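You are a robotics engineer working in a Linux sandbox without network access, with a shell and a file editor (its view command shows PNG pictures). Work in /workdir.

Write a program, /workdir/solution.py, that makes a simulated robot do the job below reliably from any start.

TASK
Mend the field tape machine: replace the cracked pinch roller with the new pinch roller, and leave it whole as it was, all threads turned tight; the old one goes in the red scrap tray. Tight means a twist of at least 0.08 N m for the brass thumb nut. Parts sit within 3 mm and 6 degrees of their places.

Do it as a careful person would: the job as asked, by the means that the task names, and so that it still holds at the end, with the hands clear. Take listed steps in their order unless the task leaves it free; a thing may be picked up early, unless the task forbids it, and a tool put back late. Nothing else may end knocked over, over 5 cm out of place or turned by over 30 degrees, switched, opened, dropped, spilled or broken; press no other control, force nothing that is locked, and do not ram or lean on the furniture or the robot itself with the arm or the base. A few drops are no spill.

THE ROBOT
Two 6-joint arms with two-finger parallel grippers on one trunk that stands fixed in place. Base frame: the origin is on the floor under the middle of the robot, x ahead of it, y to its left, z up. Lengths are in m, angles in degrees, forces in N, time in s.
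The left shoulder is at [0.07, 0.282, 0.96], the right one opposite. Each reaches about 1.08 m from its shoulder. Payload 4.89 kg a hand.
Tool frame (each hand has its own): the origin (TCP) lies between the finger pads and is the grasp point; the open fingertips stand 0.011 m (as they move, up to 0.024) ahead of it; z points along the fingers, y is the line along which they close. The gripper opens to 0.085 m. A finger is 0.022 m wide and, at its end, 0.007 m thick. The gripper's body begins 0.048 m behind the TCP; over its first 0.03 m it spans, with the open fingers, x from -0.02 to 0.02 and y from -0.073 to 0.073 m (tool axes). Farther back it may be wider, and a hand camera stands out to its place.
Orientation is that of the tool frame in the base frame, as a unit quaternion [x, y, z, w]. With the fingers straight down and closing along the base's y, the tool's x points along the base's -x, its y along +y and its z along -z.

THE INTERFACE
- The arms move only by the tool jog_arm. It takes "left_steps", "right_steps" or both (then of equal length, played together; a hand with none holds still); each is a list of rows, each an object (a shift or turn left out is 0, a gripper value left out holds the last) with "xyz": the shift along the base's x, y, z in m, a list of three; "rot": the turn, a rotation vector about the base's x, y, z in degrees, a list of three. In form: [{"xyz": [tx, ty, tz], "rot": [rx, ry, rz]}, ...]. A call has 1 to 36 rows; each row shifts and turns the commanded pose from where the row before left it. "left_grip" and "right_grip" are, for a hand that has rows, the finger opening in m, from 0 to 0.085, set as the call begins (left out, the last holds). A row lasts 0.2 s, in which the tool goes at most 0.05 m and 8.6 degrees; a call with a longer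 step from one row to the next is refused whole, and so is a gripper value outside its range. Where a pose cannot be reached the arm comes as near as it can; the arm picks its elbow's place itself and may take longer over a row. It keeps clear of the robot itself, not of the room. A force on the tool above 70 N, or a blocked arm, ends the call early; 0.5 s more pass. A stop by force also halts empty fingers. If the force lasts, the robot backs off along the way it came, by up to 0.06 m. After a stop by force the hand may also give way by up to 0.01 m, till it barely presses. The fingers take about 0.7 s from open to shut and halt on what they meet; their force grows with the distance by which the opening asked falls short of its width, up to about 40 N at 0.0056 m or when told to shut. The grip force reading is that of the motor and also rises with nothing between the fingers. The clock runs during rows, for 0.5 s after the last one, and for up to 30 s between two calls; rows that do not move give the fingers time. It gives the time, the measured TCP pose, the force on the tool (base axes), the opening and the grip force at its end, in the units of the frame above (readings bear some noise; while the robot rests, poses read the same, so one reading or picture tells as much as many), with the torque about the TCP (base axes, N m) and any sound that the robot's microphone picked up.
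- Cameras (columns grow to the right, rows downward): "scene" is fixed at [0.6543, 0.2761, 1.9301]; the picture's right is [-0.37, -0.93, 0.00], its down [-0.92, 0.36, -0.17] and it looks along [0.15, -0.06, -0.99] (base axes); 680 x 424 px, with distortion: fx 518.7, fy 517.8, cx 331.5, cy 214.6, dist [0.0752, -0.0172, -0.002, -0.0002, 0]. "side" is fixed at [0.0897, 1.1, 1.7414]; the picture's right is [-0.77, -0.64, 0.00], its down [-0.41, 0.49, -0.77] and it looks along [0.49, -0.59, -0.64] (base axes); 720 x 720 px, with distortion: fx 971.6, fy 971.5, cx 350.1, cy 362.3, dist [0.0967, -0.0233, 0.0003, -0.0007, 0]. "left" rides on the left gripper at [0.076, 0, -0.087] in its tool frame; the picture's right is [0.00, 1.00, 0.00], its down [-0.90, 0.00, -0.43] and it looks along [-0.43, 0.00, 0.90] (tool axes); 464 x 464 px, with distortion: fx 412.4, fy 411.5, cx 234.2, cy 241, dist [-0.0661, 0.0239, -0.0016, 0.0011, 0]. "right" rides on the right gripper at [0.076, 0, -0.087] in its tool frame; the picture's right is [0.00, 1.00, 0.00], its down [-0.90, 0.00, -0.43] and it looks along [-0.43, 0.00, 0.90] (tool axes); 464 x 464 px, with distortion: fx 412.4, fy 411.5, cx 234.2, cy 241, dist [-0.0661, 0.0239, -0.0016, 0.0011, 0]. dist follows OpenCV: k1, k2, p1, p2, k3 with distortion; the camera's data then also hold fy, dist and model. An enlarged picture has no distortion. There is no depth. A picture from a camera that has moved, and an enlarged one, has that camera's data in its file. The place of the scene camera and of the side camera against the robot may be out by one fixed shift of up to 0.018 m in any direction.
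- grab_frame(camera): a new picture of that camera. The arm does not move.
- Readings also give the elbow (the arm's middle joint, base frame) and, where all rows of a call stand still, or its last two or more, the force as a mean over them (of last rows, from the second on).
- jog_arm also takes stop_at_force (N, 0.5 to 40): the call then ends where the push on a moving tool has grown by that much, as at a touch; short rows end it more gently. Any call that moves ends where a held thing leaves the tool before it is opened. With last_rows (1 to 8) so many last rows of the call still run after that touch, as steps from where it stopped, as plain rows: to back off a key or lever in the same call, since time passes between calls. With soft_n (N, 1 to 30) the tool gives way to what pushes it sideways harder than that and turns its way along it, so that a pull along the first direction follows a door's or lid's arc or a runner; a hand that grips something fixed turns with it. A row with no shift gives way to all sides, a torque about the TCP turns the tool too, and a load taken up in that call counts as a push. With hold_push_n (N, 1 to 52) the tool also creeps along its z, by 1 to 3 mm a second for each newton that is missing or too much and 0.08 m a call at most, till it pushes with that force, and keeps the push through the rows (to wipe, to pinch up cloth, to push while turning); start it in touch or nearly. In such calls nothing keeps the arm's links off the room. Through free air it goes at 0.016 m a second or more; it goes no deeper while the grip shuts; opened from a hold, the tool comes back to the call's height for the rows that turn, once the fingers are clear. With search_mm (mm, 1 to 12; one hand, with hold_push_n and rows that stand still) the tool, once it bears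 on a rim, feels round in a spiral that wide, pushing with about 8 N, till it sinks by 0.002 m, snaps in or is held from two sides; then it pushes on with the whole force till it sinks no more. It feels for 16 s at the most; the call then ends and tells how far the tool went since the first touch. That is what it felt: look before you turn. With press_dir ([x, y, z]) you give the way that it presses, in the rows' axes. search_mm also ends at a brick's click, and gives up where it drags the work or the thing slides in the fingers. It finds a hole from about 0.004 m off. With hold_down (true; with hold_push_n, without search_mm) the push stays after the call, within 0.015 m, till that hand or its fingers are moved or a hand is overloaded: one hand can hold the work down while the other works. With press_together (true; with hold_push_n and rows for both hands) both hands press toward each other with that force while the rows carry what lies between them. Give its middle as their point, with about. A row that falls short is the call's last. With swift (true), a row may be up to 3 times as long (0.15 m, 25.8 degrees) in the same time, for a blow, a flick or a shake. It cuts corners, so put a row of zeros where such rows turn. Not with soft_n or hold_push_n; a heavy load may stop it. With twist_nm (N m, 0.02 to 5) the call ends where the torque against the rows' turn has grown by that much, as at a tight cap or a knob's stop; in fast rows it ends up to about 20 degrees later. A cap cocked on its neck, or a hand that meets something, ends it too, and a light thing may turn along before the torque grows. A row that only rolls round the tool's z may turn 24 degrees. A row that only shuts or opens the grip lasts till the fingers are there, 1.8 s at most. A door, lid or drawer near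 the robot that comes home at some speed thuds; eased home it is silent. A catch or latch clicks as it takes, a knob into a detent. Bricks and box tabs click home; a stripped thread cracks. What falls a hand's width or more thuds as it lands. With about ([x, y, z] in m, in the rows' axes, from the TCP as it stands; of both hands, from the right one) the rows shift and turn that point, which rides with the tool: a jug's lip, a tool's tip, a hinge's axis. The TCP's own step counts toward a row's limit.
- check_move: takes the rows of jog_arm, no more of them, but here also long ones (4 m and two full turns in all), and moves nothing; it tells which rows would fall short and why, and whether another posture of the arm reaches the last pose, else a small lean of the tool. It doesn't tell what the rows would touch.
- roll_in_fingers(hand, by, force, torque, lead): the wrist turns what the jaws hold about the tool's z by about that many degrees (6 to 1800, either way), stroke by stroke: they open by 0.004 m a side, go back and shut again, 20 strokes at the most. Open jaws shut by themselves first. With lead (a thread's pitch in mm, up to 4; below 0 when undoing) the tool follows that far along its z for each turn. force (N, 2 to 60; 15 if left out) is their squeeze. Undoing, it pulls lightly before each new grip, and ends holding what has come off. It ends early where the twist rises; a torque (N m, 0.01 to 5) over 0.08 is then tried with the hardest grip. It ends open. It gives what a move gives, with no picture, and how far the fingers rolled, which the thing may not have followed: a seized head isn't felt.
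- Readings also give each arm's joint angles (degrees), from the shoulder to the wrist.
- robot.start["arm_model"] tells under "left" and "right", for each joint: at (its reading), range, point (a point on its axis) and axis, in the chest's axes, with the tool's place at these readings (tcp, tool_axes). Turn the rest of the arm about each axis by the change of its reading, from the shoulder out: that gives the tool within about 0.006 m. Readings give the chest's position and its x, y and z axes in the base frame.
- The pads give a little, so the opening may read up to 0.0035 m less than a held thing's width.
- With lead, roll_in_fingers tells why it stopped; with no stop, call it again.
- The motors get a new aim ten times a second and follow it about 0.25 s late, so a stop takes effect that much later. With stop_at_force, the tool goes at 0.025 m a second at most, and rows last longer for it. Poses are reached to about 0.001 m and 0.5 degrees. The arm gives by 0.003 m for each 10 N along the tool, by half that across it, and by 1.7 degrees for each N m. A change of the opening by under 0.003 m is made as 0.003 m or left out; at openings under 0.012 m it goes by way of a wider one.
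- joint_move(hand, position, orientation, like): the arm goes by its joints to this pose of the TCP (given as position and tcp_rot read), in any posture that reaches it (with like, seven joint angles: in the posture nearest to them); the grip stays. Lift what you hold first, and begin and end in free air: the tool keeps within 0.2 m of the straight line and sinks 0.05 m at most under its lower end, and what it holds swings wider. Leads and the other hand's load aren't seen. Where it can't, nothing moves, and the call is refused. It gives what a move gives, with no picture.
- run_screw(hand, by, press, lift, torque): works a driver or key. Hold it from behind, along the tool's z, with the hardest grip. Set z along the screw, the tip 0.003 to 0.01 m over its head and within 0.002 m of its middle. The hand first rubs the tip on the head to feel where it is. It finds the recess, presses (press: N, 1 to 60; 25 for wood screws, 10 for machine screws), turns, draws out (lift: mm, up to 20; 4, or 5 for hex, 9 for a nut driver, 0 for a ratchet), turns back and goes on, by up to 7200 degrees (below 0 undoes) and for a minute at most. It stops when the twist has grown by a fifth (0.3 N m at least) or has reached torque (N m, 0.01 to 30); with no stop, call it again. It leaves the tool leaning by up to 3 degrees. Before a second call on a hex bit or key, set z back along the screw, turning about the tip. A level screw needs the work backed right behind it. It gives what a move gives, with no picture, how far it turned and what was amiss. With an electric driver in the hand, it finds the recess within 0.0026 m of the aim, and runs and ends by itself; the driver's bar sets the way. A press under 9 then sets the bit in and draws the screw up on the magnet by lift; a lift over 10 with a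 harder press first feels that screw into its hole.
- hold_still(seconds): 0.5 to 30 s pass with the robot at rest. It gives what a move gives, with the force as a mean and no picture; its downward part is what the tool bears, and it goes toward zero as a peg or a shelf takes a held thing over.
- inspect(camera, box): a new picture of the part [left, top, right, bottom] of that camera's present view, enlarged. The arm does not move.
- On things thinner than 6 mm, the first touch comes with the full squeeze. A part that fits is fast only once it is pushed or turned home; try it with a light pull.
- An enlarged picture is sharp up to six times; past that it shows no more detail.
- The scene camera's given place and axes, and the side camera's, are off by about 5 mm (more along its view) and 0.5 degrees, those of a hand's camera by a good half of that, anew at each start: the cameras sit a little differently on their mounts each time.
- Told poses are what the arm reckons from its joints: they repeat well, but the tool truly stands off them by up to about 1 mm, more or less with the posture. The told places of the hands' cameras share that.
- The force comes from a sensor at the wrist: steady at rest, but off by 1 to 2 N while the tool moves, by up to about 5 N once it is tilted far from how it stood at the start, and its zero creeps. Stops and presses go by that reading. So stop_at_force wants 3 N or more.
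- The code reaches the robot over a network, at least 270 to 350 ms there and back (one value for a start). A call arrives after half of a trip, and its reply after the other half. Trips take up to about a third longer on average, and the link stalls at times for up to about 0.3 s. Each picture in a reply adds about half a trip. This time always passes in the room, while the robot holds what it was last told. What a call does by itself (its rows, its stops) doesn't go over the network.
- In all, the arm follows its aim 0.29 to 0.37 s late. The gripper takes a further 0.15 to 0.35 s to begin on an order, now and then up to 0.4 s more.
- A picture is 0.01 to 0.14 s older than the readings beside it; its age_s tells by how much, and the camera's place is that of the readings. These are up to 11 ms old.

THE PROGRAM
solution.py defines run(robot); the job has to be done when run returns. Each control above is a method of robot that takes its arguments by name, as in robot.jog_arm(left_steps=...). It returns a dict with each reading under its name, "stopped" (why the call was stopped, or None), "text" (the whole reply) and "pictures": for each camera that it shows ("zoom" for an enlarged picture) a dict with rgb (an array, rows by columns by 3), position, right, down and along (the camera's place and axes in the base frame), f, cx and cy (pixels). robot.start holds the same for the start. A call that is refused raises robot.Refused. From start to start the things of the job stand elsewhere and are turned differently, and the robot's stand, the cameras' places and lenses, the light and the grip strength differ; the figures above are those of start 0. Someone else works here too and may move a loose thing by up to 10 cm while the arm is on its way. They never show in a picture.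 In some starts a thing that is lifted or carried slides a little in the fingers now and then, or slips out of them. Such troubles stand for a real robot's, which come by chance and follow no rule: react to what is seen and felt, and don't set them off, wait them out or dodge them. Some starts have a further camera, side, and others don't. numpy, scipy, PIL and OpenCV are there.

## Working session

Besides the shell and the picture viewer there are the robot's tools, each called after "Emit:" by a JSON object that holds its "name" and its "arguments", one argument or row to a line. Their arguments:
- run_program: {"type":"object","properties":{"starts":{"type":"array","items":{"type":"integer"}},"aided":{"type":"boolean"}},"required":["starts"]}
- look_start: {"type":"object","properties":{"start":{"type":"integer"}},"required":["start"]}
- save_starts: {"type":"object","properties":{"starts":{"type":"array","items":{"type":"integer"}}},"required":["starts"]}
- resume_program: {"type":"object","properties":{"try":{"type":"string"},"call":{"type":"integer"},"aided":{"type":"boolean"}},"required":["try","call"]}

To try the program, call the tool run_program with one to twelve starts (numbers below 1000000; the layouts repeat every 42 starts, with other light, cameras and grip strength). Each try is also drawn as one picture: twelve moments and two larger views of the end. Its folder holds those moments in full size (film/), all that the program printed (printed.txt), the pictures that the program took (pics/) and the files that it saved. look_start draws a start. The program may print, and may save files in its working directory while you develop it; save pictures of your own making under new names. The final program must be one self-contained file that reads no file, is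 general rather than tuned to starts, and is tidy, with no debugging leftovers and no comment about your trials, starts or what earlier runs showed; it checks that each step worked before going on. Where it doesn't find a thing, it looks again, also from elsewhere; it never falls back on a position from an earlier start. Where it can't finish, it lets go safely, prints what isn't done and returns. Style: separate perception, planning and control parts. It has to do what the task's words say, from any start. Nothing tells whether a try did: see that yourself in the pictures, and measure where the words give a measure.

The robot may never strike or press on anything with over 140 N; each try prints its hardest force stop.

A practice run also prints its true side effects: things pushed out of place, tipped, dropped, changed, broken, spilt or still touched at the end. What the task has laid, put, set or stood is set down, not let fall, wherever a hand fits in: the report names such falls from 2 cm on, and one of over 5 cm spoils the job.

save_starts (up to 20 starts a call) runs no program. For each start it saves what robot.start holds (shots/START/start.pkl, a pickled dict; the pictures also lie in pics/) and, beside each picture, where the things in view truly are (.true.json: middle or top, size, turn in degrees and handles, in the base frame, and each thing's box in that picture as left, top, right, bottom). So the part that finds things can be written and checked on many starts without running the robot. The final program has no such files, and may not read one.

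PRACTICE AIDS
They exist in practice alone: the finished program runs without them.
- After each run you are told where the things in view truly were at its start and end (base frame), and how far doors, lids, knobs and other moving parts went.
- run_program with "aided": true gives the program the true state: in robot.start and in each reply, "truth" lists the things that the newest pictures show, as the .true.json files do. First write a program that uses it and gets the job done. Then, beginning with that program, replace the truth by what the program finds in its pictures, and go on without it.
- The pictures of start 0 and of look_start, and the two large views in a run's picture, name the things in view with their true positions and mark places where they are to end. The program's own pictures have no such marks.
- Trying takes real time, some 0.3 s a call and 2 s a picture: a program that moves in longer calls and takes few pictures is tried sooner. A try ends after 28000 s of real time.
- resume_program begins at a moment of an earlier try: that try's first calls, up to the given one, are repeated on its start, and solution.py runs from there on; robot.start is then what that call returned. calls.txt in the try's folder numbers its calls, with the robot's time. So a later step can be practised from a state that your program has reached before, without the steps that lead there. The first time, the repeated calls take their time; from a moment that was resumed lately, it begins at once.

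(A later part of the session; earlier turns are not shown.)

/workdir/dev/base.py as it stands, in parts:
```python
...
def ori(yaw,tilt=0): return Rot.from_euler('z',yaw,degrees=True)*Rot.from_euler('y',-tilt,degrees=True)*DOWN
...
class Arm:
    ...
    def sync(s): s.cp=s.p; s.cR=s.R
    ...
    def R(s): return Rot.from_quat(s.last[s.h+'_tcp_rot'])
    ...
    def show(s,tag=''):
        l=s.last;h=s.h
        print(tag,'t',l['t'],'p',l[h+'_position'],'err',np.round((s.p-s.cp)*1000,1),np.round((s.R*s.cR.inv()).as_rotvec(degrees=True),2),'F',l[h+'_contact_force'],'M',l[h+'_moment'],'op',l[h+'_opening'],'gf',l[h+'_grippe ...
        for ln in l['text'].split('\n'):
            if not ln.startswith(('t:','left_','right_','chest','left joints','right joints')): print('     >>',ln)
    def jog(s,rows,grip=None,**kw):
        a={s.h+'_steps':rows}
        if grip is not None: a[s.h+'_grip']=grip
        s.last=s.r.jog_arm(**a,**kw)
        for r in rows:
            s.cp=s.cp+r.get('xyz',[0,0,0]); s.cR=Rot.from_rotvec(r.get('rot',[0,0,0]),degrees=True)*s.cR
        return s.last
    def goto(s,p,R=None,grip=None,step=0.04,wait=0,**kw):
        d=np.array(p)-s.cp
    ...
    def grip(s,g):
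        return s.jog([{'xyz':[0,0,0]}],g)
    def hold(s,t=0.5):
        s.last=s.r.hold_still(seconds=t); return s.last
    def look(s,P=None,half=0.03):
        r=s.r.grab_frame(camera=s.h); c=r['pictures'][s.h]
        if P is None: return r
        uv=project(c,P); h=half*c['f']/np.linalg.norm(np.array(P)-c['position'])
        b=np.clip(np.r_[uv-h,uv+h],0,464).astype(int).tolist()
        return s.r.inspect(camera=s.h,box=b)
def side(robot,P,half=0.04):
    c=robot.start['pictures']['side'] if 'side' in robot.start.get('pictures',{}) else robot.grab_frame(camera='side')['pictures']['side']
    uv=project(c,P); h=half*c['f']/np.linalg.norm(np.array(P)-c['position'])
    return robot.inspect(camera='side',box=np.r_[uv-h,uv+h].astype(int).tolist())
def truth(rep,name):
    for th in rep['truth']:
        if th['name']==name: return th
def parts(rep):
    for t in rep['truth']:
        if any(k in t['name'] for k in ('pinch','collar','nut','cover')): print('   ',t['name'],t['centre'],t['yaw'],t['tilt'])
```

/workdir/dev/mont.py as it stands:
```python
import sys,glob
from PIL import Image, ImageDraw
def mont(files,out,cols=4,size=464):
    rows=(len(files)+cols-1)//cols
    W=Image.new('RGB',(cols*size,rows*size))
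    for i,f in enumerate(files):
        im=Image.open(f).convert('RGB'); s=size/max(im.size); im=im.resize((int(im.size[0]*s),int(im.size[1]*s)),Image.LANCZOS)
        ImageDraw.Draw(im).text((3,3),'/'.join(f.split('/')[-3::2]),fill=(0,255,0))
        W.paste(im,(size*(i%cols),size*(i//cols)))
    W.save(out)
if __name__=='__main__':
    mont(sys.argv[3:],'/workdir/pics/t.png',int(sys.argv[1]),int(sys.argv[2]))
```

View /workdir/pics/t.png

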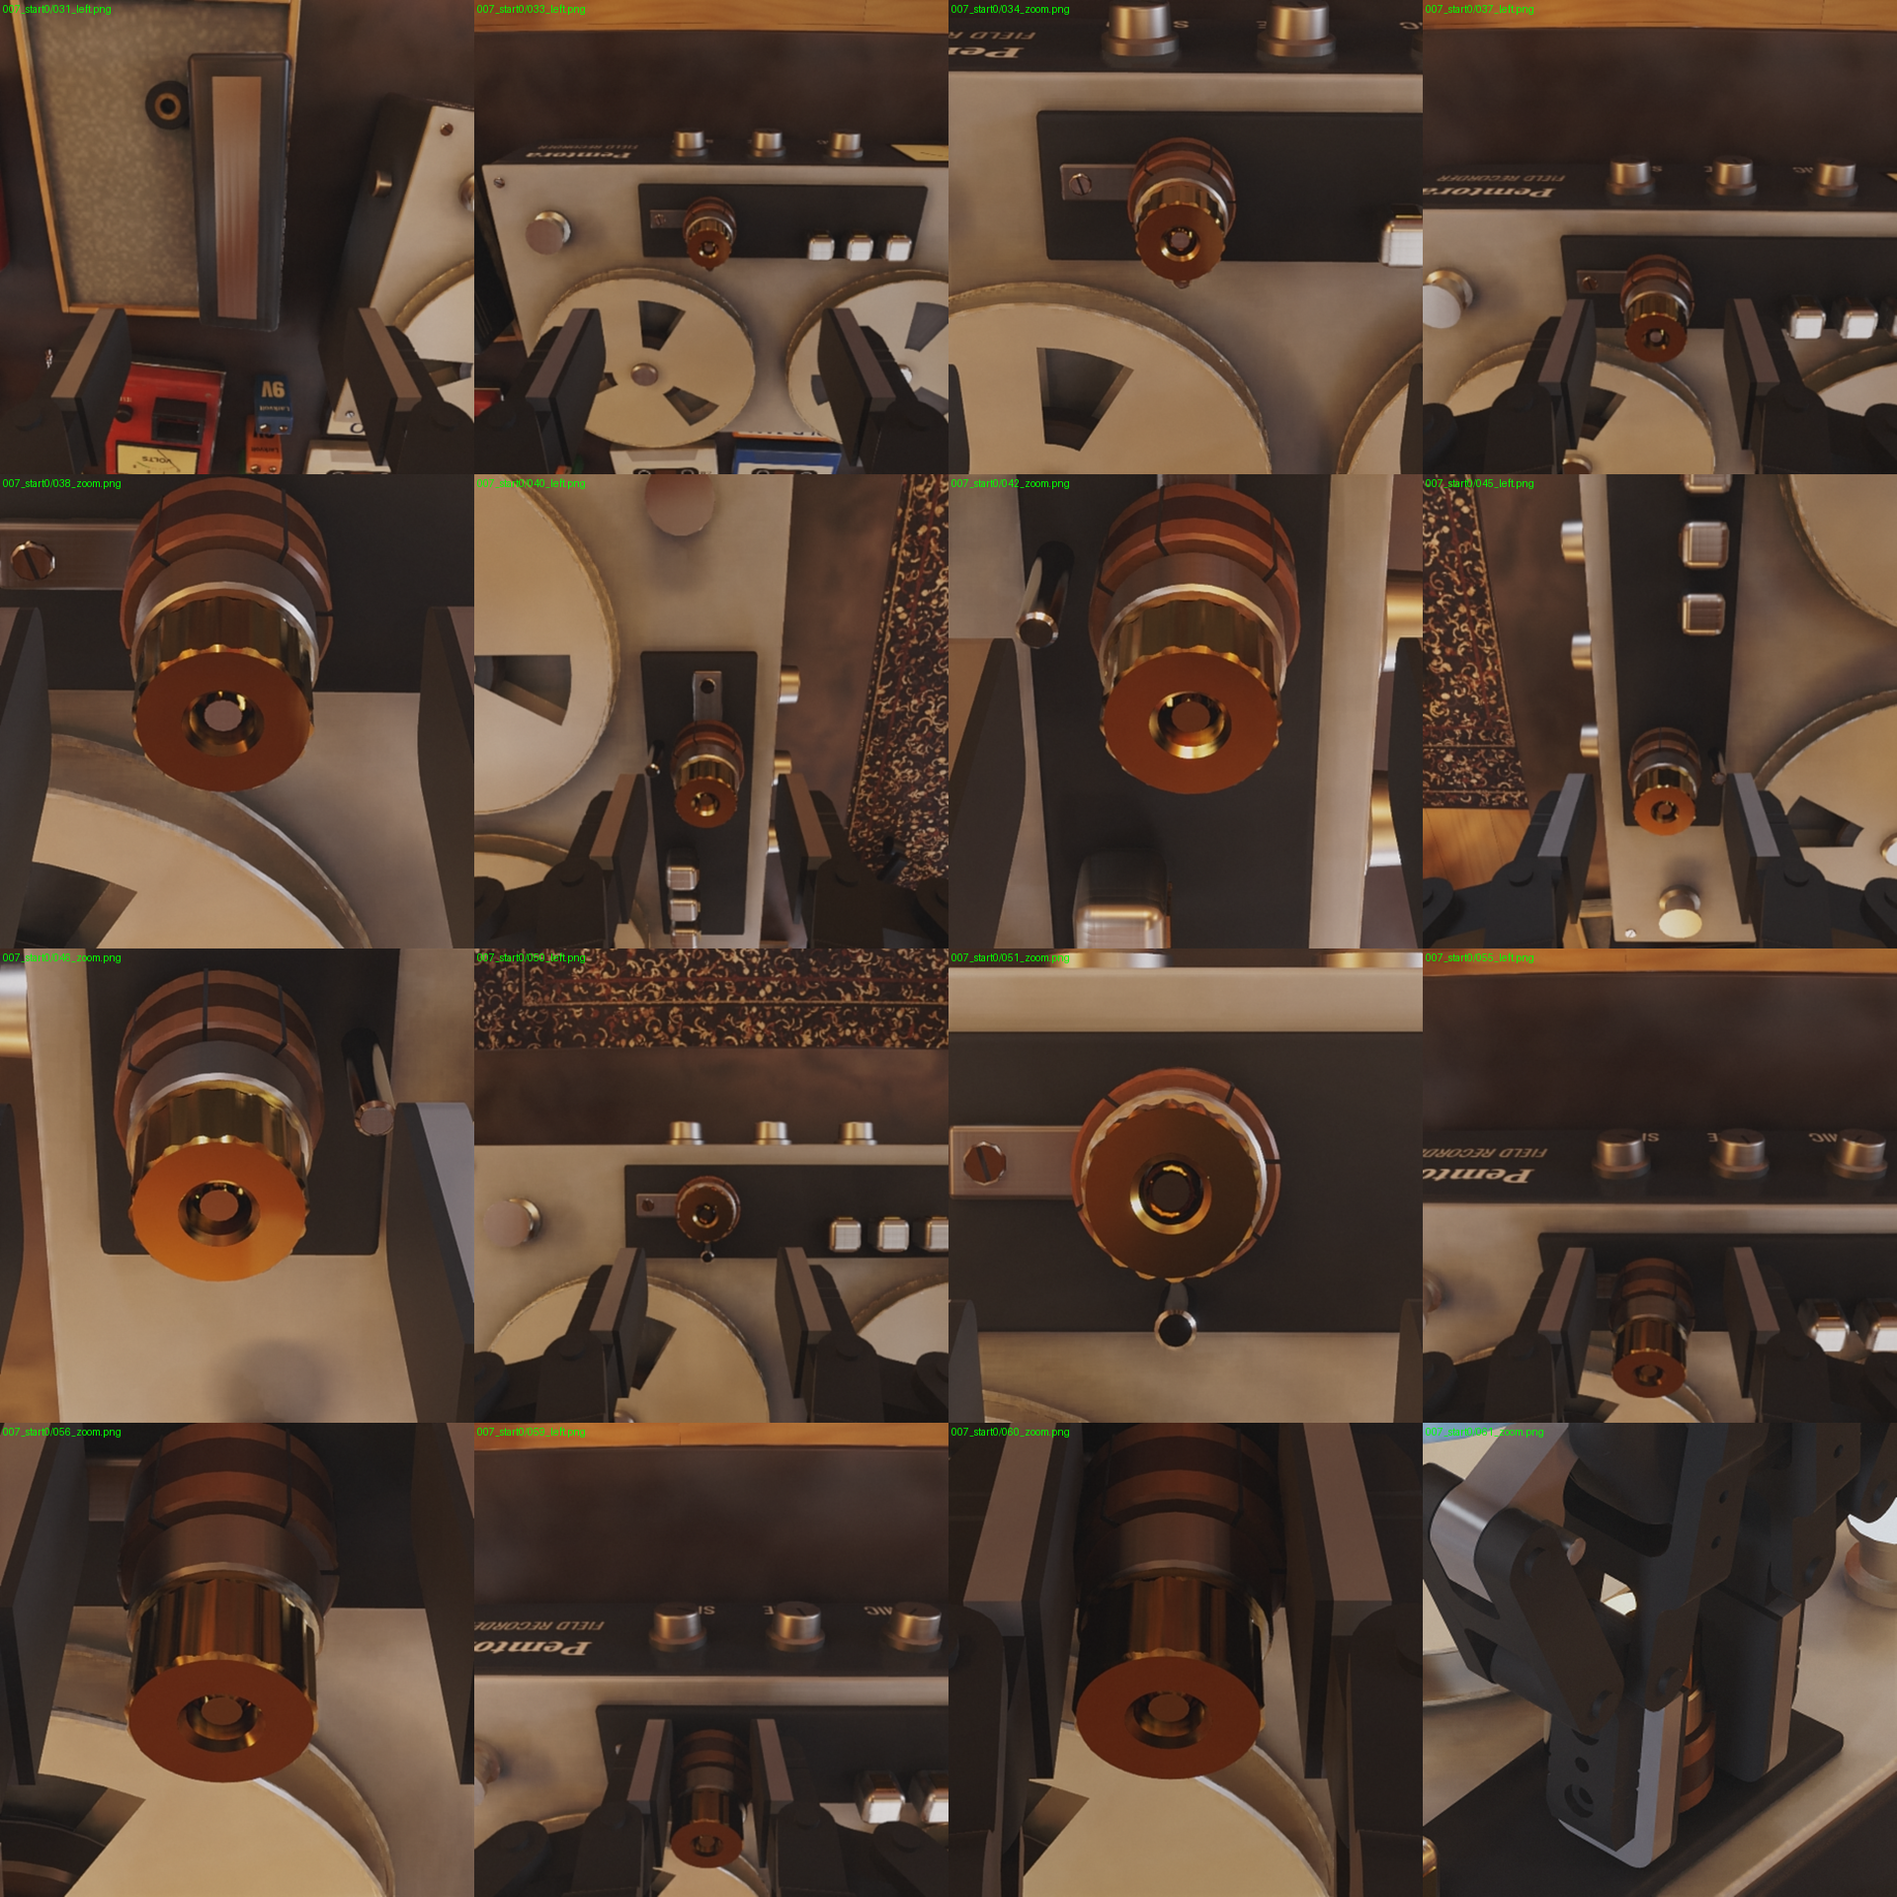

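```bash
cd /workdir; python3 - <<'EOF'
s=open('dev/base.py').read()
s=s.replace("""        return s.last
    def goto""","""        if s.last['stopped'] or 'out of reach' in s.last['text']: s.sync()
        return s.last
    def fine(s,p,R=None,tol=0.00025):
        p=np.array(p); R=s.cR if R is None else R
        s.goto(p,R,wait=3,step=0.01)
        for i in range(4):
            e=p-s.p
            if np.abs(e).max()<tol: break
            s.jog([{'xyz':(e+[0,0,0.003]).tolist(),'rot':(R*s.R.inv()).as_rotvec(degrees=True).tolist()},{},{'xyz':[0,0,-0.003]},{},{},{}])
            print('   fine',np.round(e*1000,2),'->',np.round((p-s.p)*1000,2))
    def goto""",1)
open('dev/base.py','w').write(s)
EOF
cat > dev/e4.py <<'EOF'
def run(robot):
    L=Arm(robot,'left')
    C=np.array([0.811,0.205,0.875])
    def v(p,R):
        L.goto(p,R,wait=4); L.show(); L.look()
    L.goto([0.75,0.205,1.05],ori(0),grip=0.085)
    v([0.80,0.205,1.05],ori(0)); v([0.80,0.205,1.0],ori(60)); v([0.80,0.205,1.0],ori(0)); v([0.80,0.205,1.0],ori(-60))
    v([0.83,0.205,1.0],ori(0,-15));
    L.goto([0.811,0.205,0.93],ori(0),grip=0.0,wait=3); L.goto([0.811,0.205,0.905],wait=3); L.show()
    L.goto([0.811,0.205,0.89],step=0.001,stop_at_force=3); L.show('touch'); L.hold(); L.show()
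    L.goto([0.811,0.205,0.93],wait=2)
    L.goto([0.811,0.205,0.93], ori(90,15),grip=0.065,wait=3); L.show(); L.look()
    L.goto([0.811,0.205,0.878],step=0.02,wait=3); L.show()
    L.grip(0.0); L.show(); L.look()
    L.goto([0.811,0.205,0.895],step=0.002); L.show()
    L.goto([0.811,0.205,0.927],step=0.02); L.show()
    L.goto([0.906,0.28,0.927],ori(0,15),wait=2); L.show()
    L.goto([0.906,0.28,0.88],step=0.001,stop_at_force=4) if 0 else None
    L.goto([0.906,0.28,0.88],step=0.002,stop_at_force=4); L.show('touch')
    L.hold(); L.show('hold')
    L.grip(0.065); L.show('open')
    L.goto(L.p+[-0.01,0,0.05],wait=2); L.show()
    parts(L.look())
    L.goto([0.80,0.205,1.0],ori(0),grip=0.085)
    v([0.80,0.205,1.0],ori(0)); v([0.80,0.205,0.98],ori(70)); v([0.80,0.205,0.98],ori(0)); v([0.80,0.205,0.98],ori(-70))
    v([0.83,0.205,1.0],ori(0,-15));v([0.83,0.15,0.95],ori(0,-15));v([0.81,0.26,0.95],ori(0,0))
    S=np.array([0.808,0.169,0.869])
    L.goto([0.808,0.169,0.93],ori(0),grip=0.04)
    for a in (90,-90,0):
        L.goto([0.808,0.169,0.905],ori(a),wait=4); L.show(); L.look(S,0.025)
    L.fine([0.808,0.169,0.885],ori(0)); L.show(); L.look(S,0.025)
    L.grip(0.0); L.show('grip'); L.hold(); L.show(); parts(L.look(S,0.025))
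    side(robot,S)
EOF
cat dev/base.py dev/e4.py > solution.py
```

```text
(no output)
```

Emit:
{"name": "run_program", "arguments": {
  "starts": [0],
  "aided": true
}}

```text
start 0: the program ran to its end; ended at 121 s after 66 calls; force stops 0; side effects: field nut is still touched; picture: runs/008_start0/film.png
truly, at the start (base frame, m): new pinch roller middle [0.806, -0.063, 0.768], turned -49.0 degrees; head cover middle [0.811, 0.205, 0.853], turned -90.0 degrees; red scrap tray top [0.865, -0.21, 0.759], turned -90.0 degrees
truly, at the end (base frame, m): new pinch roller middle [0.806, -0.063, 0.768], turned -49.0 degrees; roller collar middle [0.808, 0.169, 0.855], turned -90.0 degrees; brass thumb nut middle [0.808, 0.169, 0.864], turned -90.0 degrees; head cover middle [0.906, 0.28, 0.866], turned -180.0 degrees; cracked pinch roller middle [0.808, 0.169, 0.844], turned -90.0 degrees; red scrap tray top [0.865, -0.21, 0.759], turned -90.0 degrees; field tape machine middle [0.869, 0.205, 0.811], turned -90.0 degrees; cassette middle [1.02, 0.125, 0.761], turned -86.0 degrees; cassette middle [1.02, 0.24, 0.761], turned -94.0 degrees; block battery middle [1.01, 0.028, 0.779], turned -85.0 degrees; spare roller tray middle [0.849, -0.066, 0.761], turned -84.0 degrees; block battery middle [1.055, 0.028, 0.779], turned -86.0 degrees; cassette middle [1.1, 0.125, 0.761], turned -86.0 degrees; cassette middle [1.1, 0.24, 0.761], turned -93.0 degrees; tape eraser erase button middle [1.028, 0.42, 0.83], slid to -0.0 (shut 0.0, open 0.004); block battery middle [1.1, 0.028, 0.779], turned -87.0 degrees
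truly, parts that move: tape eraser erase button slides from 0 (shut) to 4 (open) mm: -0 at the start, -0 to -0 on the way, -0 at the end; battery tester test button slides from 0 (shut) to 4 (open) mm: -0 at the start, -0 to -0 on the way, -0 at the end; mixer synth fader slides from 0 (shut) to 75 (open) mm: -0 at the start, -0 to -0 on the way, -0 at the end; mixer drums fader slides from 0 (shut) to 75 (open) mm: -0 at the start, -0 to -0 on the way, -0 at the end; mixer tape fader slides from 0 (shut) to 75 (open) mm: -0 at the start, -0 to -0 on the way, -0 at the end
06, 0.9416] err [ 0.   0.1 -0.2] [0. 0. 0.] F [0.4, 0.2, -0.6] M [-0.05, 0.05, -0.02] op 0.0651 gf 0.0 stop None
    new pinch roller [0.806, -0.063, 0.768] -49.0 0
    head cover [0.906, 0.28, 0.866] -180.0 0
 t 61.5 p [0.8005, 0.2049, 0.9993] err [ 0.5 -0.1 -0.7] [0. 0. 0.] F [0.1, -0.3, -0.2] M [0.05, 0.02, -0.01] op 0.0851 gf 0.0 stop None
 t 65.6 p [0.8004, 0.2049, 0.9799] err [ 0.4 -0.1 -0.1] [ 0.09  0.07 -0.2 ] F [0.0, 0.0, 0.0] M [-0.01, 0.0, 0.0] op 0.0851 gf 0.1 stop None
 t 69.7 p [0.8004, 0.2049, 0.9798] err [ 0.4 -0.1 -0.2] [ 0.11 -0.    0.  ] F [0.4, 0.0, -0.1] M [0.0, 0.06, 0.0] op 0.0851 gf 0.1 stop None
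 t 73.7 p [0.8004, 0.2048, 0.9797] err [ 0.4 -0.2 -0.3] [-0.    0.   -0.05] F [0.3, -0.4, -0.1] M [0.05, 0.04, 0.01] op 0.0851 gf 0.1 stop None
 t 77.8 p [0.8301, 0.2049, 0.9993] err [ 0.1 -0.1 -0.7] [ 0.1  -0.07 -0.13] F [0.0, -0.1, -0.1] M [0.02, 0.0, -0.02] op 0.0851 gf 0.1 stop None
 t 80.5 p [0.8299, 0.15, 0.9496] err [-0.1  0.  -0.4] [ 0.1  -0.07 -0.13] F [0.2, -0.3, -0.5] M [0.05, 0.05, 0.01] op 0.0851 gf 0.2 stop None
 t 83.4 p [0.8095, 0.26, 0.9502] err [-0.5  0.   0.2] [ 0.    0.11 -0.23] F [0.3, -0.1, -0.2] M [0.02, 0.01, -0.02] op 0.0851 gf 0.0 stop None
 t 90.3 p [0.8077, 0.1697, 0.904] err [-0.3  0.7 -1. ] [-0.24  0.08 -0.4 ] F [0.4, -0.6, -0.2] M [0.07, 0.05, -0.02] op 0.04 gf 0.1 stop None
 t 97.8 p [0.8077, 0.1697, 0.9038] err [-0.3  0.7 -1.2] [ 0.24  0.08 -0.32] F [0.4, -0.5, 0.2] M [0.08, 0.06, -0.02] op 0.04 gf 0.1 stop None
 t 103.0 p [0.8076, 0.1697, 0.9038] err [-0.4  0.7 -1.2] [-0.    0.23 -0.34] F [0.7, 0.0, -0.2] M [-0.01, 0.09, -0.01] op 0.04 gf 0.1 stop None
   fine [ 0.4 -0.6  0.4] -> [-0.2  0.6  0.1]
   fine [-0.2  0.6  0.1] -> [-0.5 -0.5  0.2]
   fine [-0.5 -0.5  0.2] -> [ 0.8  0.  -0.2]
   fine [ 0.8  0.  -0.2] -> [-0.5 -0.4 -0.2]
 t 114.9 p [0.8085, 0.1694, 0.8852] err [-0.   0.9 -0.3] [ 0.   -0.23 -0.46] F [0.3, 0.2, -0.4] M [-0.03, 0.04, -0.01] op 0.04 gf 0.0 stop None
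grip t 117.7 p [0.8085, 0.1693, 0.8853] err [-0.   0.8 -0.2] [ 0.   -0.23 -0.46] F [0.4, -0.6, -0.1] M [-0.01, 0.05, -0.01] op 0.0187 gf 39.8 stop None
 t 119.0 p [0.8085, 0.1693, 0.8853] err [-0.   0.8 -0.2] [ 0.   -0.23 -0.46] F [0.2, -0.8, -0.3] M [0.01, 0.03, 0.0] op 0.0187 gf 39.5 stop None
    new pinch roller [0.806, -0.063, 0.768] -49.0 0
    roller collar [0.808, 0.169, 0.855] -90.0 0
    brass thumb nut [0.808, 0.169, 0.864] -90.0 0
    head cover [0.906, 0.28, 0.866] -180.0 0
    cracked pinch roller [0.808, 0.169, 0.844] -90.0 0
```

```bash
cd /workdir; d=$(ls -d runs/* | tail -1); cat $d/printed.txt; tail -3 $d/calls.txt; python3 dev/mont.py 6 330 $(ls $d/pics/*.png | grep -v /000)
```

```text
 t 4.2 p [0.7987, 0.2057, 1.0499] err [-1.3  0.7 -0.1] [0. 0. 0.] F [0.3, -0.5, -0.7] M [0.05, 0.05, 0.0] op 0.0851 gf 0.1 stop None
 t 8.1 p [0.8, 0.205, 0.9998] err [ 0.   0.  -0.2] [-0.06  0.1  -0.25] F [0.3, -0.5, 0.1] M [0.04, 0.04, 0.01] op 0.0851 gf 0.1 stop None
 t 12.0 p [0.8, 0.205, 0.9996] err [ 0.   0.  -0.4] [0.11 0.11 0.23] F [0.3, -0.1, -0.6] M [-0.01, 0.05, 0.01] op 0.0851 gf 0.1 stop None
 t 15.9 p [0.8, 0.2049, 0.9995] err [ 0.  -0.1 -0.5] [0.06 0.1  0.25] F [-0.1, -0.1, -0.1] M [0.01, -0.01, 0.0] op 0.0851 gf 0.1 stop None
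 t 19.8 p [0.8293, 0.2052, 0.9998] err [-0.7  0.2 -0.2] [-0.24  0.17 -0.08] F [-0.1, -0.6, -0.1] M [0.09, -0.01, -0.01] op 0.0851 gf 0.1 stop None
 t 24.1 p [0.8101, 0.2051, 0.9043] err [-0.9  0.1 -0.7] [-0.   -0.11 -0.  ] F [0.2, -0.1, 0.6] M [0.01, 0.05, 0.01] op 0.0 gf 28.5 stop None
touch t 26.9 p [0.8101, 0.205, 0.8988] err [0. 0. 0.] [0. 0. 0.] F [-0.2, -0.2, 0.7] M [0.03, -0.02, 0.01] op 0.0 gf 29.7 stop stopped in row 10 (left hand): the force on the tool changed by as much as was asked; the commanded pose now lies on the row's line, as far along as the tool got
     >> stopped in row 10 (left hand): the force on the tool changed by as much as was asked; the commanded pose now lies on the row's line, as far along as the tool got
 t 28.3 p [0.8101, 0.205, 0.8988] err [0. 0. 0.] [0. 0. 0.] F [-0.1, -0.4, 0.2] M [0.06, -0.01, 0.01] op 0.0 gf 29.7 stop None
 t 33.8 p [0.8115, 0.2049, 0.9297] err [ 0.5 -0.1 -0.3] [-0.21  0.   -0.  ] F [-0.2, -0.3, 0.0] M [0.0, -0.02, -0.01] op 0.0651 gf 0.0 stop None
 t 36.5 p [0.811, 0.2053, 0.8783] err [0.  0.3 0.3] [-0.21  0.   -0.  ] F [0.3, -0.1, -0.1] M [0.0, 0.06, 0.01] op 0.0651 gf 0.0 stop None
 t 38.9 p [0.8111, 0.2053, 0.8785] err [0.1 0.3 0.5] [-0.21  0.   -0.  ] F [0.4, -0.1, 0.0] M [-0.01, 0.08, 0.01] op 0.0469 gf 39.7 stop None
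 t 42.2 p [0.8115, 0.2048, 0.8952] err [ 0.5 -0.2  0.2] [-0.21  0.   -0.  ] F [0.3, 0.1, -1.5] M [-0.01, 0.04, 0.01] op 0.0469 gf 39.4 stop None
     >> heard: pop
 t 43.6 p [0.8116, 0.205, 0.9275] err [0.6 0.  0.5] [-0.21  0.   -0.  ] F [0.3, -0.6, -1.4] M [0.09, 0.06, -0.02] op 0.0469 gf 39.3 stop None
 t 47.3 p [0.9053, 0.2805, 0.9269] err [-0.7  0.5 -0.1] [-0.13 -0.06  0.1 ] F [0.0, -0.2, -1.1] M [0.01, -0.01, 0.01] op 0.0469 gf 39.1 stop None
touch t 52.4 p [0.9057, 0.2805, 0.8918] err [0. 0. 0.] [0. 0. 0.] F [-0.2, 0.5, -0.1] M [-0.1, -0.02, -0.03] op 0.0469 gf 39.3 stop stopped in row 21 (left hand): the force on the tool changed by as much as was asked; the commanded pose now lies on the row's line, as far along as the tool got
     >> stopped in row 21 (left hand): the force on the tool changed by as much as was asked; the commanded pose now lies on the row's line, as far along as the tool got
hold t 53.7 p [0.9057, 0.2805, 0.8918] err [0. 0. 0.] [0. 0. 0.] F [0.1, 0.5, -0.6] M [-0.08, 0.02, -0.02] op 0.0469 gf 38.9 stop None
open t 55.5 p [0.9058, 0.2805, 0.8918] err [0.1 0.  0. ] [0. 0. 0.] F [0.5, 0.5, -0.3] M [-0.08, 0.06, -0.02] op 0.0651 gf 0.1 stop None
 t 57.3 p [0.8958, 0.2806, 0.9416] err [ 0.   0.1 -0.2] [0. 0. 0.] F [0.4, 0.2, -0.6] M [-0.05, 0.05, -0.02] op 0.0651 gf 0.0 stop None
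    new pinch roller [0.806, -0.063, 0.768] -49.0 0
    head cover [0.906, 0.28, 0.866] -180.0 0
 t 61.5 p [0.8005, 0.2049, 0.9993] err [ 0.5 -0.1 -0.7] [0. 0. 0.] F [0.1, -0.3, -0.2] M [0.05, 0.02, -0.01] op 0.0851 gf 0.0 stop None
 t 65.6 p [0.8004, 0.2049, 0.9799] err [ 0.4 -0.1 -0.1] [ 0.09  0.07 -0.2 ] F [0.0, 0.0, 0.0] M [-0.01, 0.0, 0.0] op 0.0851 gf 0.1 stop None
 t 69.7 p [0.8004, 0.2049, 0.9798] err [ 0.4 -0.1 -0.2] [ 0.11 -0.    0.  ] F [0.4, 0.0, -0.1] M [0.0, 0.06, 0.0] op 0.0851 gf 0.1 stop None
 t 73.7 p [0.8004, 0.2048, 0.9797] err [ 0.4 -0.2 -0.3] [-0.    0.   -0.05] F [0.3, -0.4, -0.1] M [0.05, 0.04, 0.01] op 0.0851 gf 0.1 stop None
 t 77.8 p [0.8301, 0.2049, 0.9993] err [ 0.1 -0.1 -0.7] [ 0.1  -0.07 -0.13] F [0.0, -0.1, -0.1] M [0.02, 0.0, -0.02] op 0.0851 gf 0.1 stop None
 t 80.5 p [0.8299, 0.15, 0.9496] err [-0.1  0.  -0.4] [ 0.1  -0.07 -0.13] F [0.2, -0.3, -0.5] M [0.05, 0.05, 0.01] op 0.0851 gf 0.2 stop None
 t 83.4 p [0.8095, 0.26, 0.9502] err [-0.5  0.   0.2] [ 0.    0.11 -0.23] F [0.3, -0.1, -0.2] M [0.02, 0.01, -0.02] op 0.0851 gf 0.0 stop None
 t 90.3 p [0.8077, 0.1697, 0.904] err [-0.3  0.7 -1. ] [-0.24  0.08 -0.4 ] F [0.4, -0.6, -0.2] M [0.07, 0.05, -0.02] op 0.04 gf 0.1 stop None
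 t 97.8 p [0.8077, 0.1697, 0.9038] err [-0.3  0.7 -1.2] [ 0.24  0.08 -0.32] F [0.4, -0.5, 0.2] M [0.08, 0.06, -0.02] op 0.04 gf 0.1 stop None
 t 103.0 p [0.8076, 0.1697, 0.9038] err [-0.4  0.7 -1.2] [-0.    0.23 -0.34] F [0.7, 0.0, -0.2] M [-0.01, 0.09, -0.01] op 0.04 gf 0.1 stop None
   fine [ 0.4 -0.6  0.4] -> [-0.2  0.6  0.1]
   fine [-0.2  0.6  0.1] -> [-0.5 -0.5  0.2]
   fine [-0.5 -0.5  0.2] -> [ 0.8  0.  -0.2]
   fine [ 0.8  0.  -0.2] -> [-0.5 -0.4 -0.2]
 t 114.9 p [0.8085, 0.1694, 0.8852] err [-0.   0.9 -0.3] [ 0.   -0.23 -0.46] F [0.3, 0.2, -0.4] M [-0.03, 0.04, -0.01] op 0.04 gf 0.0 stop None
grip t 117.7 p [0.8085, 0.1693, 0.8853] err [-0.   0.8 -0.2] [ 0.   -0.23 -0.46] F [0.4, -0.6, -0.1] M [-0.01, 0.05, -0.01] op 0.0187 gf 39.8 stop None
 t 119.0 p [0.8085, 0.1693, 0.8853] err [-0.   0.8 -0.2] [ 0.   -0.23 -0.46] F [0.2, -0.8, -0.3] M [0.01, 0.03, 0.0] op 0.0187 gf 39.5 stop None
    new pinch roller [0.806, -0.063, 0.768] -49.0 0
    roller collar [0.808, 0.169, 0.855] -90.0 0
    brass thumb nut [0.808, 0.169, 0.864] -90.0 0
    head cover [0.906, 0.28, 0.866] -180.0 0
    cracked pinch roller [0.808, 0.169, 0.844] -90.0 0
64 119.4 s grab_frame
65 119.9 s inspect
66 120.4 s inspect
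```

View /workdir/pics/t.png

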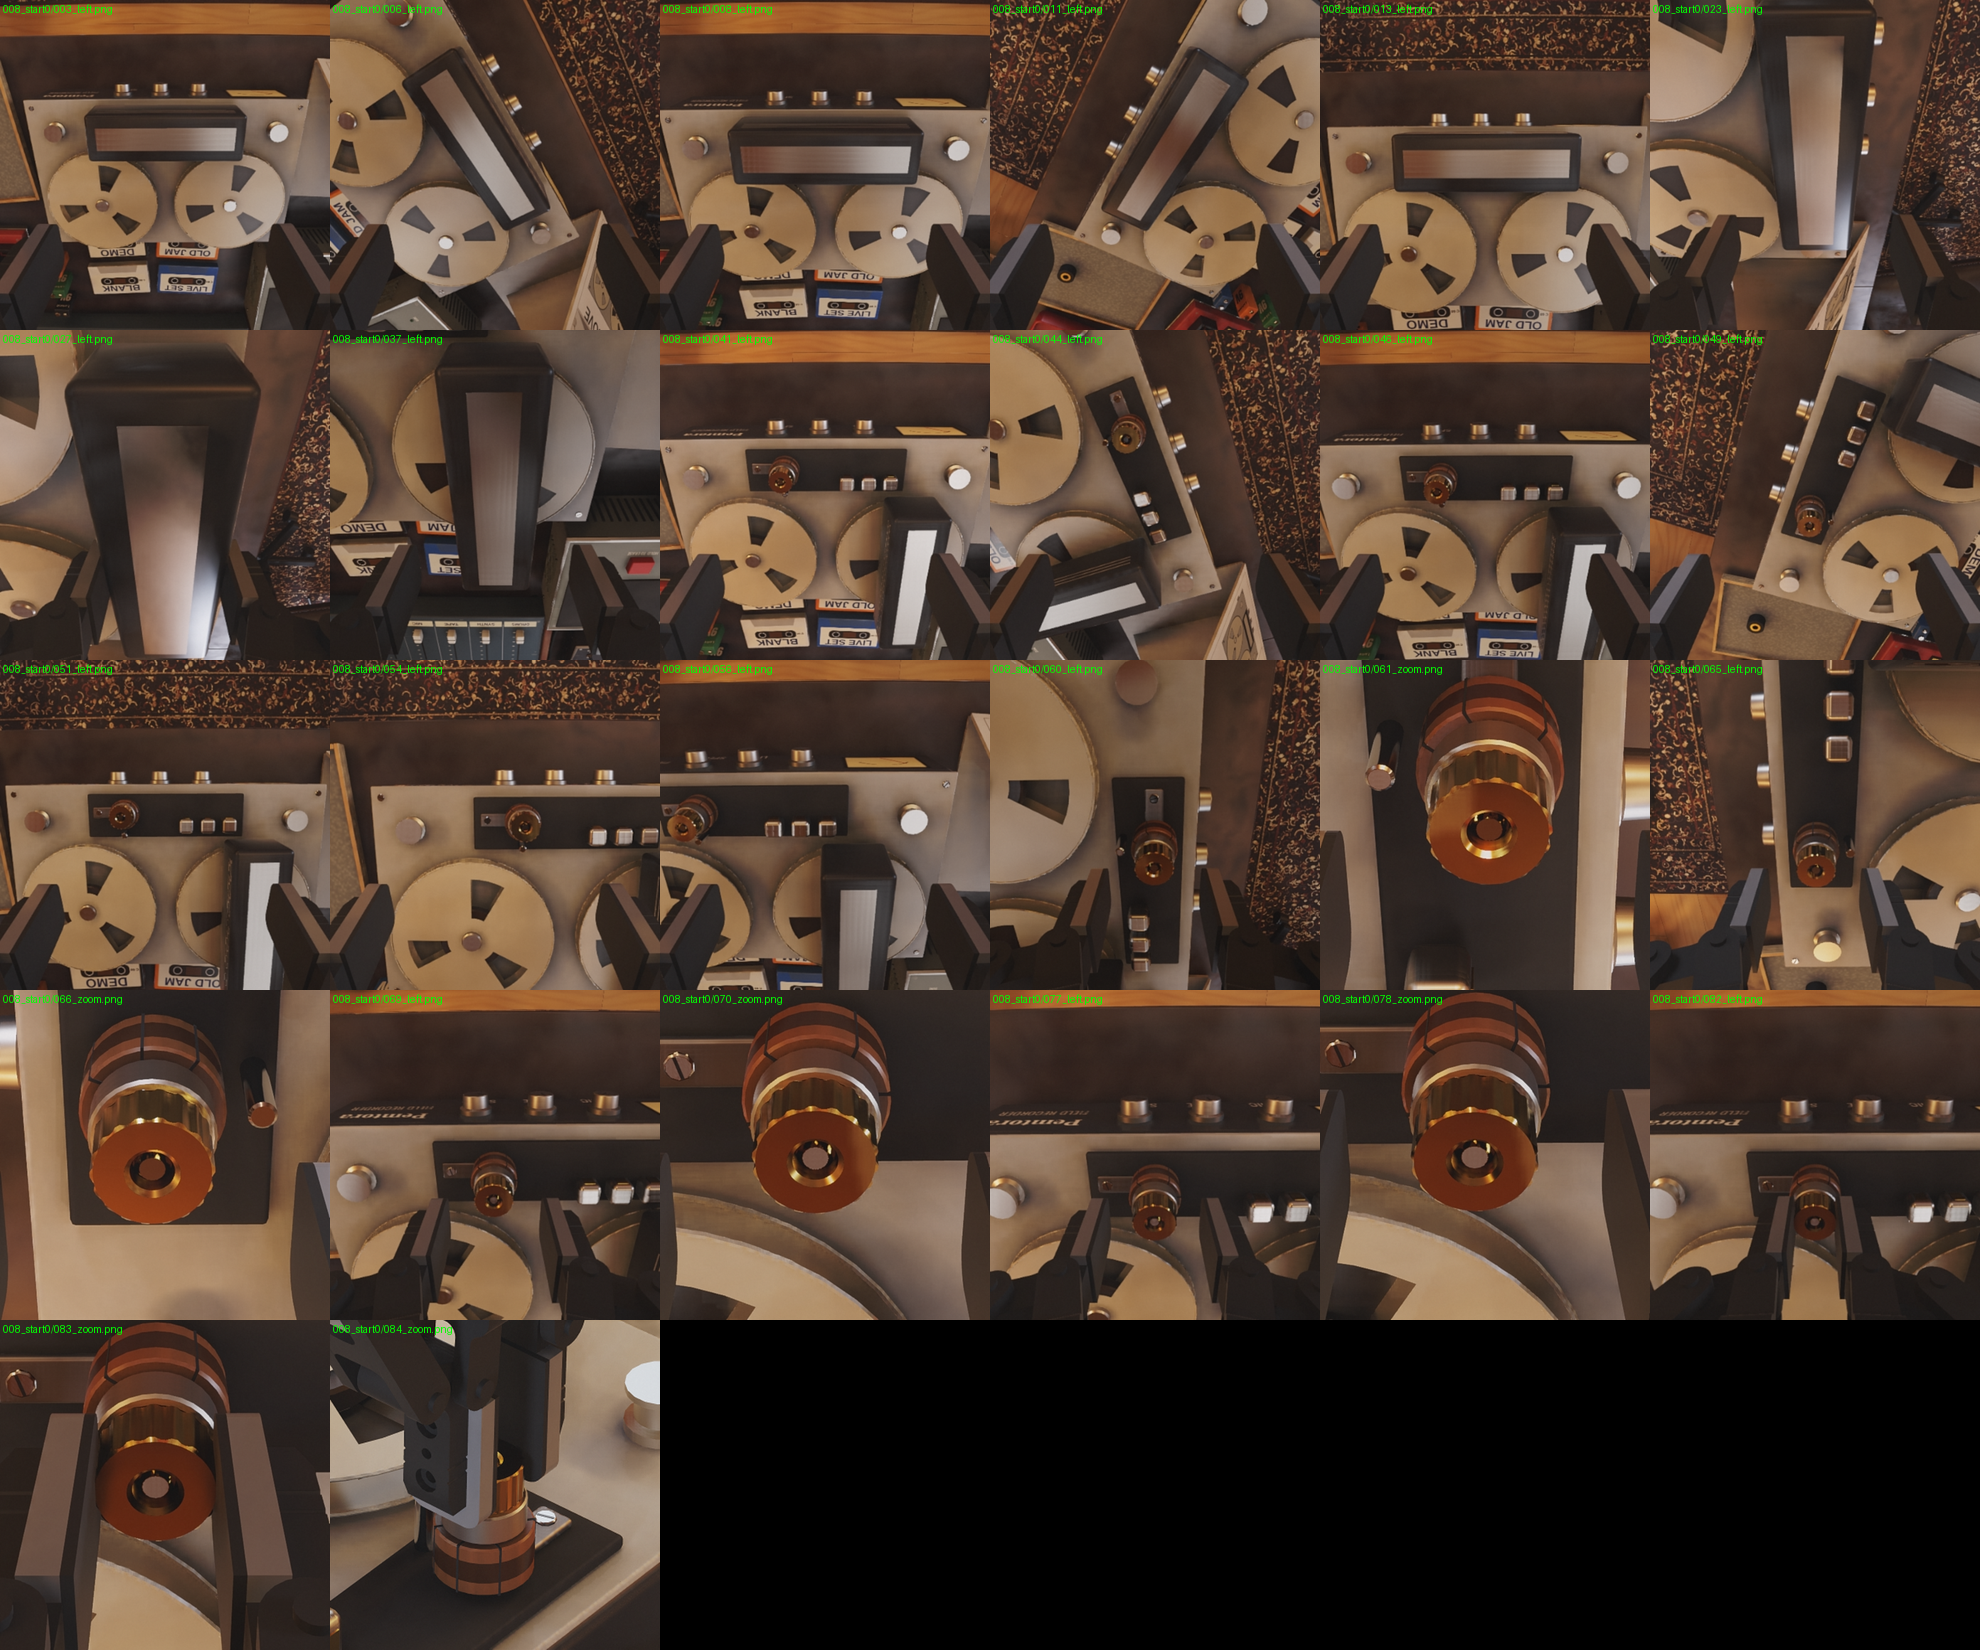

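```bash
cd /workdir; cat > dev/e5.py <<'EOF'
def run(robot):
    L=Arm(robot,'left')
    S=np.array([0.808,0.169,0.869])
    for i in range(10):
        L.last=robot.roll_in_fingers(hand='left',by=-360,lead=-0.8,force=30); L.sync(); L.show('roll')
        print('   ',[ (k,v) for k,v in L.last.items() if not k.startswith(('left','right','chest','text','truth','pictures'))])
        r=robot.grab_frame(camera='left'); print('   ',truth(r,'brass thumb nut'))
        if L.last['left_gripper_force']>5 and i>0: break
    L.look(S,0.025)
    side(robot,S)
EOF
cat dev/base.py dev/e5.py > solution.py
```

```text
(no output)
```

Emit:
{"name": "resume_program", "arguments": {
  "try": "008_start0",
  "call": 63,
  "aided": true
}}

```text
start 0: the program ran to its end; ended at 360 s after 16 calls; force stops 0; side effects: field nut is still touched; picture: runs/009_start0/film.png
truly, at the start (base frame, m): new pinch roller middle [0.806, -0.063, 0.768], turned -49.0 degrees; head cover middle [0.811, 0.205, 0.853], turned -90.0 degrees; red scrap tray top [0.865, -0.21, 0.759], turned -90.0 degrees
truly, at the end (base frame, m): new pinch roller middle [0.806, -0.063, 0.768], turned -49.0 degrees; roller collar middle [0.808, 0.169, 0.855], turned -90.0 degrees; brass thumb nut middle [0.808, 0.169, 0.875], turned -75.0 degrees; head cover middle [0.906, 0.28, 0.866], turned -180.0 degrees; cracked pinch roller middle [0.808, 0.169, 0.844], turned -90.0 degrees; red scrap tray top [0.865, -0.21, 0.759], turned -90.0 degrees; field tape machine middle [0.869, 0.205, 0.811], turned -90.0 degrees; cassette middle [1.02, 0.125, 0.761], turned -86.0 degrees; cassette middle [1.02, 0.24, 0.761], turned -94.0 degrees; block battery middle [1.01, 0.028, 0.779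], turned -85.0 degrees; spare roller tray middle [0.849, -0.066, 0.761], turned -84.0 degrees; block battery middle [1.055, 0.028, 0.779], turned -86.0 degrees; cassette middle [1.1, 0.125, 0.761], turned -86.0 degrees; cassette middle [1.1, 0.24, 0.761], turned -93.0 degrees; tape eraser erase button middle [1.028, 0.42, 0.83], slid to -0.0 (shut 0.0, open 0.004); block battery middle [1.1, 0.028, 0.779], turned -87.0 degrees
truly, parts that move: tape eraser erase button slides from 0 (shut) to 4 (open) mm: -0 at the start, -0 to -0 on the way, -0 at the end; battery tester test button slides from 0 (shut) to 4 (open) mm: -0 at the start, -0 to -0 on the way, -0 at the end; mixer synth fader slides from 0 (shut) to 75 (open) mm: -0 at the start, -0 to -0 on the way, -0 at the end; mixer drums fader slides from 0 (shut) to 75 (open) mm: -0 at the start, -0 to -0 on the way, -0 at the end; mixer tape fader slides from 0 (shut) to 75 (open) mm: -0 at the start, -0 to -0 on the way, -0 at the end
    >> fingers rolled: -360.0
     >> strokes: 5
    [('stopped', None), ('t', 164.4), ('fingers rolled', -360.0), ('strokes', 5)]
    {'name': 'brass thumb nut', 'centre': [0.808, 0.169, 0.865], 'size': [0.019, 0.018, 0.01], 'yaw': -89.0, 'tilt': 0, 'foot_top_z': [0.86, 0.87]}
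roll t 203.4 p [0.8081, 0.1694, 0.8878] err [0. 0. 0.] [0. 0. 0.] F [0.8, -0.1, -0.5] M [0.01, 0.1, 0.01] op 0.0288 gf 0.1 stop None
     >> fingers rolled: -360.0
     >> strokes: 4
    [('stopped', None), ('t', 203.4), ('fingers rolled', -360.0), ('strokes', 4)]
    {'name': 'brass thumb nut', 'centre': [0.808, 0.169, 0.866], 'size': [0.019, 0.018, 0.01], 'yaw': -89.0, 'tilt': 0, 'foot_top_z': [0.861, 0.871]}
roll t 242.1 p [0.8077, 0.1696, 0.8888] err [0. 0. 0.] [0. 0. 0.] F [0.7, 0.0, -0.2] M [-0.02, 0.09, 0.01] op 0.0288 gf 0.0 stop None
     >> fingers rolled: -360.0
     >> strokes: 4
    [('stopped', None), ('t', 242.1), ('fingers rolled', -360.0), ('strokes', 4)]
    {'name': 'brass thumb nut', 'centre': [0.808, 0.169, 0.867], 'size': [0.019, 0.018, 0.01], 'yaw': -88.0, 'tilt': 0, 'foot_top_z': [0.862, 0.872]}
roll t 281.2 p [0.8082, 0.1697, 0.89] err [0. 0. 0.] [0. 0. 0.] F [0.4, -0.5, -0.5] M [0.06, 0.05, -0.01] op 0.0288 gf 0.1 stop None
     >> fingers rolled: -360.0
     >> strokes: 4
    [('stopped', None), ('t', 281.2), ('fingers rolled', -360.0), ('strokes', 4)]
    {'name': 'brass thumb nut', 'centre': [0.808, 0.169, 0.868], 'size': [0.019, 0.018, 0.01], 'yaw': -87.0, 'tilt': 0, 'foot_top_z': [0.863, 0.873]}
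roll t 320.6 p [0.8083, 0.1697, 0.8912] err [0. 0. 0.] [0. 0. 0.] F [0.6, 0.3, -0.6] M [-0.07, 0.07, 0.0] op 0.0288 gf 0.1 stop None
     >> fingers rolled: -360.0
     >> strokes: 4
    [('stopped', None), ('t', 320.6), ('fingers rolled', -360.0), ('strokes', 4)]
    {'name': 'brass thumb nut', 'centre': [0.808, 0.169, 0.869], 'size': [0.019, 0.018, 0.01], 'yaw': -84.0, 'tilt': 0, 'foot_top_z': [0.864, 0.874]}
roll t 356.9 p [0.8084, 0.1698, 0.8971] err [0. 0. 0.] [0. 0. 0.] F [0.4, 0.2, -0.9] M [-0.05, 0.01, -0.02] op 0.0185 gf 40.1 stop it has come off its thread and is still held
     >> fingers rolled: -360.0
     >> strokes: 4
     >> stopped: it has come off its thread and is still held
    [('stopped', 'it has come off its thread and is still held'), ('t', 356.9), ('fingers rolled', -360.0), ('strokes', 4)]
    {'name': 'brass thumb nut', 'centre': [0.808, 0.169, 0.875], 'size': [0.019, 0.018, 0.01], 'yaw': -75.0, 'tilt': 1, 'foot_top_z': [0.87, 0.88]}
```

```bash
cd /workdir; d=$(ls -d runs/* | tail -1); cat $d/printed.txt; tail -3 $d/calls.txt; python3 dev/mont.py 4 400 $(ls $d/pics/*.png | tail -4)
```

```text
roll t 164.4 p [0.8075, 0.1692, 0.8863] err [0. 0. 0.] [0. 0. 0.] F [0.0, -0.2, -0.3] M [0.03, -0.01, -0.01] op 0.0288 gf 0.1 stop None
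     >> fingers rolled: -360.0
     >> strokes: 5
    [('stopped', None), ('t', 164.4), ('fingers rolled', -360.0), ('strokes', 5)]
    {'name': 'brass thumb nut', 'centre': [0.808, 0.169, 0.865], 'size': [0.019, 0.018, 0.01], 'yaw': -89.0, 'tilt': 0, 'foot_top_z': [0.86, 0.87]}
roll t 203.4 p [0.8081, 0.1694, 0.8878] err [0. 0. 0.] [0. 0. 0.] F [0.8, -0.1, -0.5] M [0.01, 0.1, 0.01] op 0.0288 gf 0.1 stop None
     >> fingers rolled: -360.0
     >> strokes: 4
    [('stopped', None), ('t', 203.4), ('fingers rolled', -360.0), ('strokes', 4)]
    {'name': 'brass thumb nut', 'centre': [0.808, 0.169, 0.866], 'size': [0.019, 0.018, 0.01], 'yaw': -89.0, 'tilt': 0, 'foot_top_z': [0.861, 0.871]}
roll t 242.1 p [0.8077, 0.1696, 0.8888] err [0. 0. 0.] [0. 0. 0.] F [0.7, 0.0, -0.2] M [-0.02, 0.09, 0.01] op 0.0288 gf 0.0 stop None
     >> fingers rolled: -360.0
     >> strokes: 4
    [('stopped', None), ('t', 242.1), ('fingers rolled', -360.0), ('strokes', 4)]
    {'name': 'brass thumb nut', 'centre': [0.808, 0.169, 0.867], 'size': [0.019, 0.018, 0.01], 'yaw': -88.0, 'tilt': 0, 'foot_top_z': [0.862, 0.872]}
roll t 281.2 p [0.8082, 0.1697, 0.89] err [0. 0. 0.] [0. 0. 0.] F [0.4, -0.5, -0.5] M [0.06, 0.05, -0.01] op 0.0288 gf 0.1 stop None
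     >> fingers rolled: -360.0
     >> strokes: 4
    [('stopped', None), ('t', 281.2), ('fingers rolled', -360.0), ('strokes', 4)]
    {'name': 'brass thumb nut', 'centre': [0.808, 0.169, 0.868], 'size': [0.019, 0.018, 0.01], 'yaw': -87.0, 'tilt': 0, 'foot_top_z': [0.863, 0.873]}
roll t 320.6 p [0.8083, 0.1697, 0.8912] err [0. 0. 0.] [0. 0. 0.] F [0.6, 0.3, -0.6] M [-0.07, 0.07, 0.0] op 0.0288 gf 0.1 stop None
     >> fingers rolled: -360.0
     >> strokes: 4
    [('stopped', None), ('t', 320.6), ('fingers rolled', -360.0), ('strokes', 4)]
    {'name': 'brass thumb nut', 'centre': [0.808, 0.169, 0.869], 'size': [0.019, 0.018, 0.01], 'yaw': -84.0, 'tilt': 0, 'foot_top_z': [0.864, 0.874]}
roll t 356.9 p [0.8084, 0.1698, 0.8971] err [0. 0. 0.] [0. 0. 0.] F [0.4, 0.2, -0.9] M [-0.05, 0.01, -0.02] op 0.0185 gf 40.1 stop it has come off its thread and is still held
     >> fingers rolled: -360.0
     >> strokes: 4
     >> stopped: it has come off its thread and is still held
    [('stopped', 'it has come off its thread and is still held'), ('t', 356.9), ('fingers rolled', -360.0), ('strokes', 4)]
    {'name': 'brass thumb nut', 'centre': [0.808, 0.169, 0.875], 'size': [0.019, 0.018, 0.01], 'yaw': -75.0, 'tilt': 1, 'foot_top_z': [0.87, 0.88]}
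77 358.2 s inspect
78 358.7 s grab_frame
79 359.2 s inspect
```

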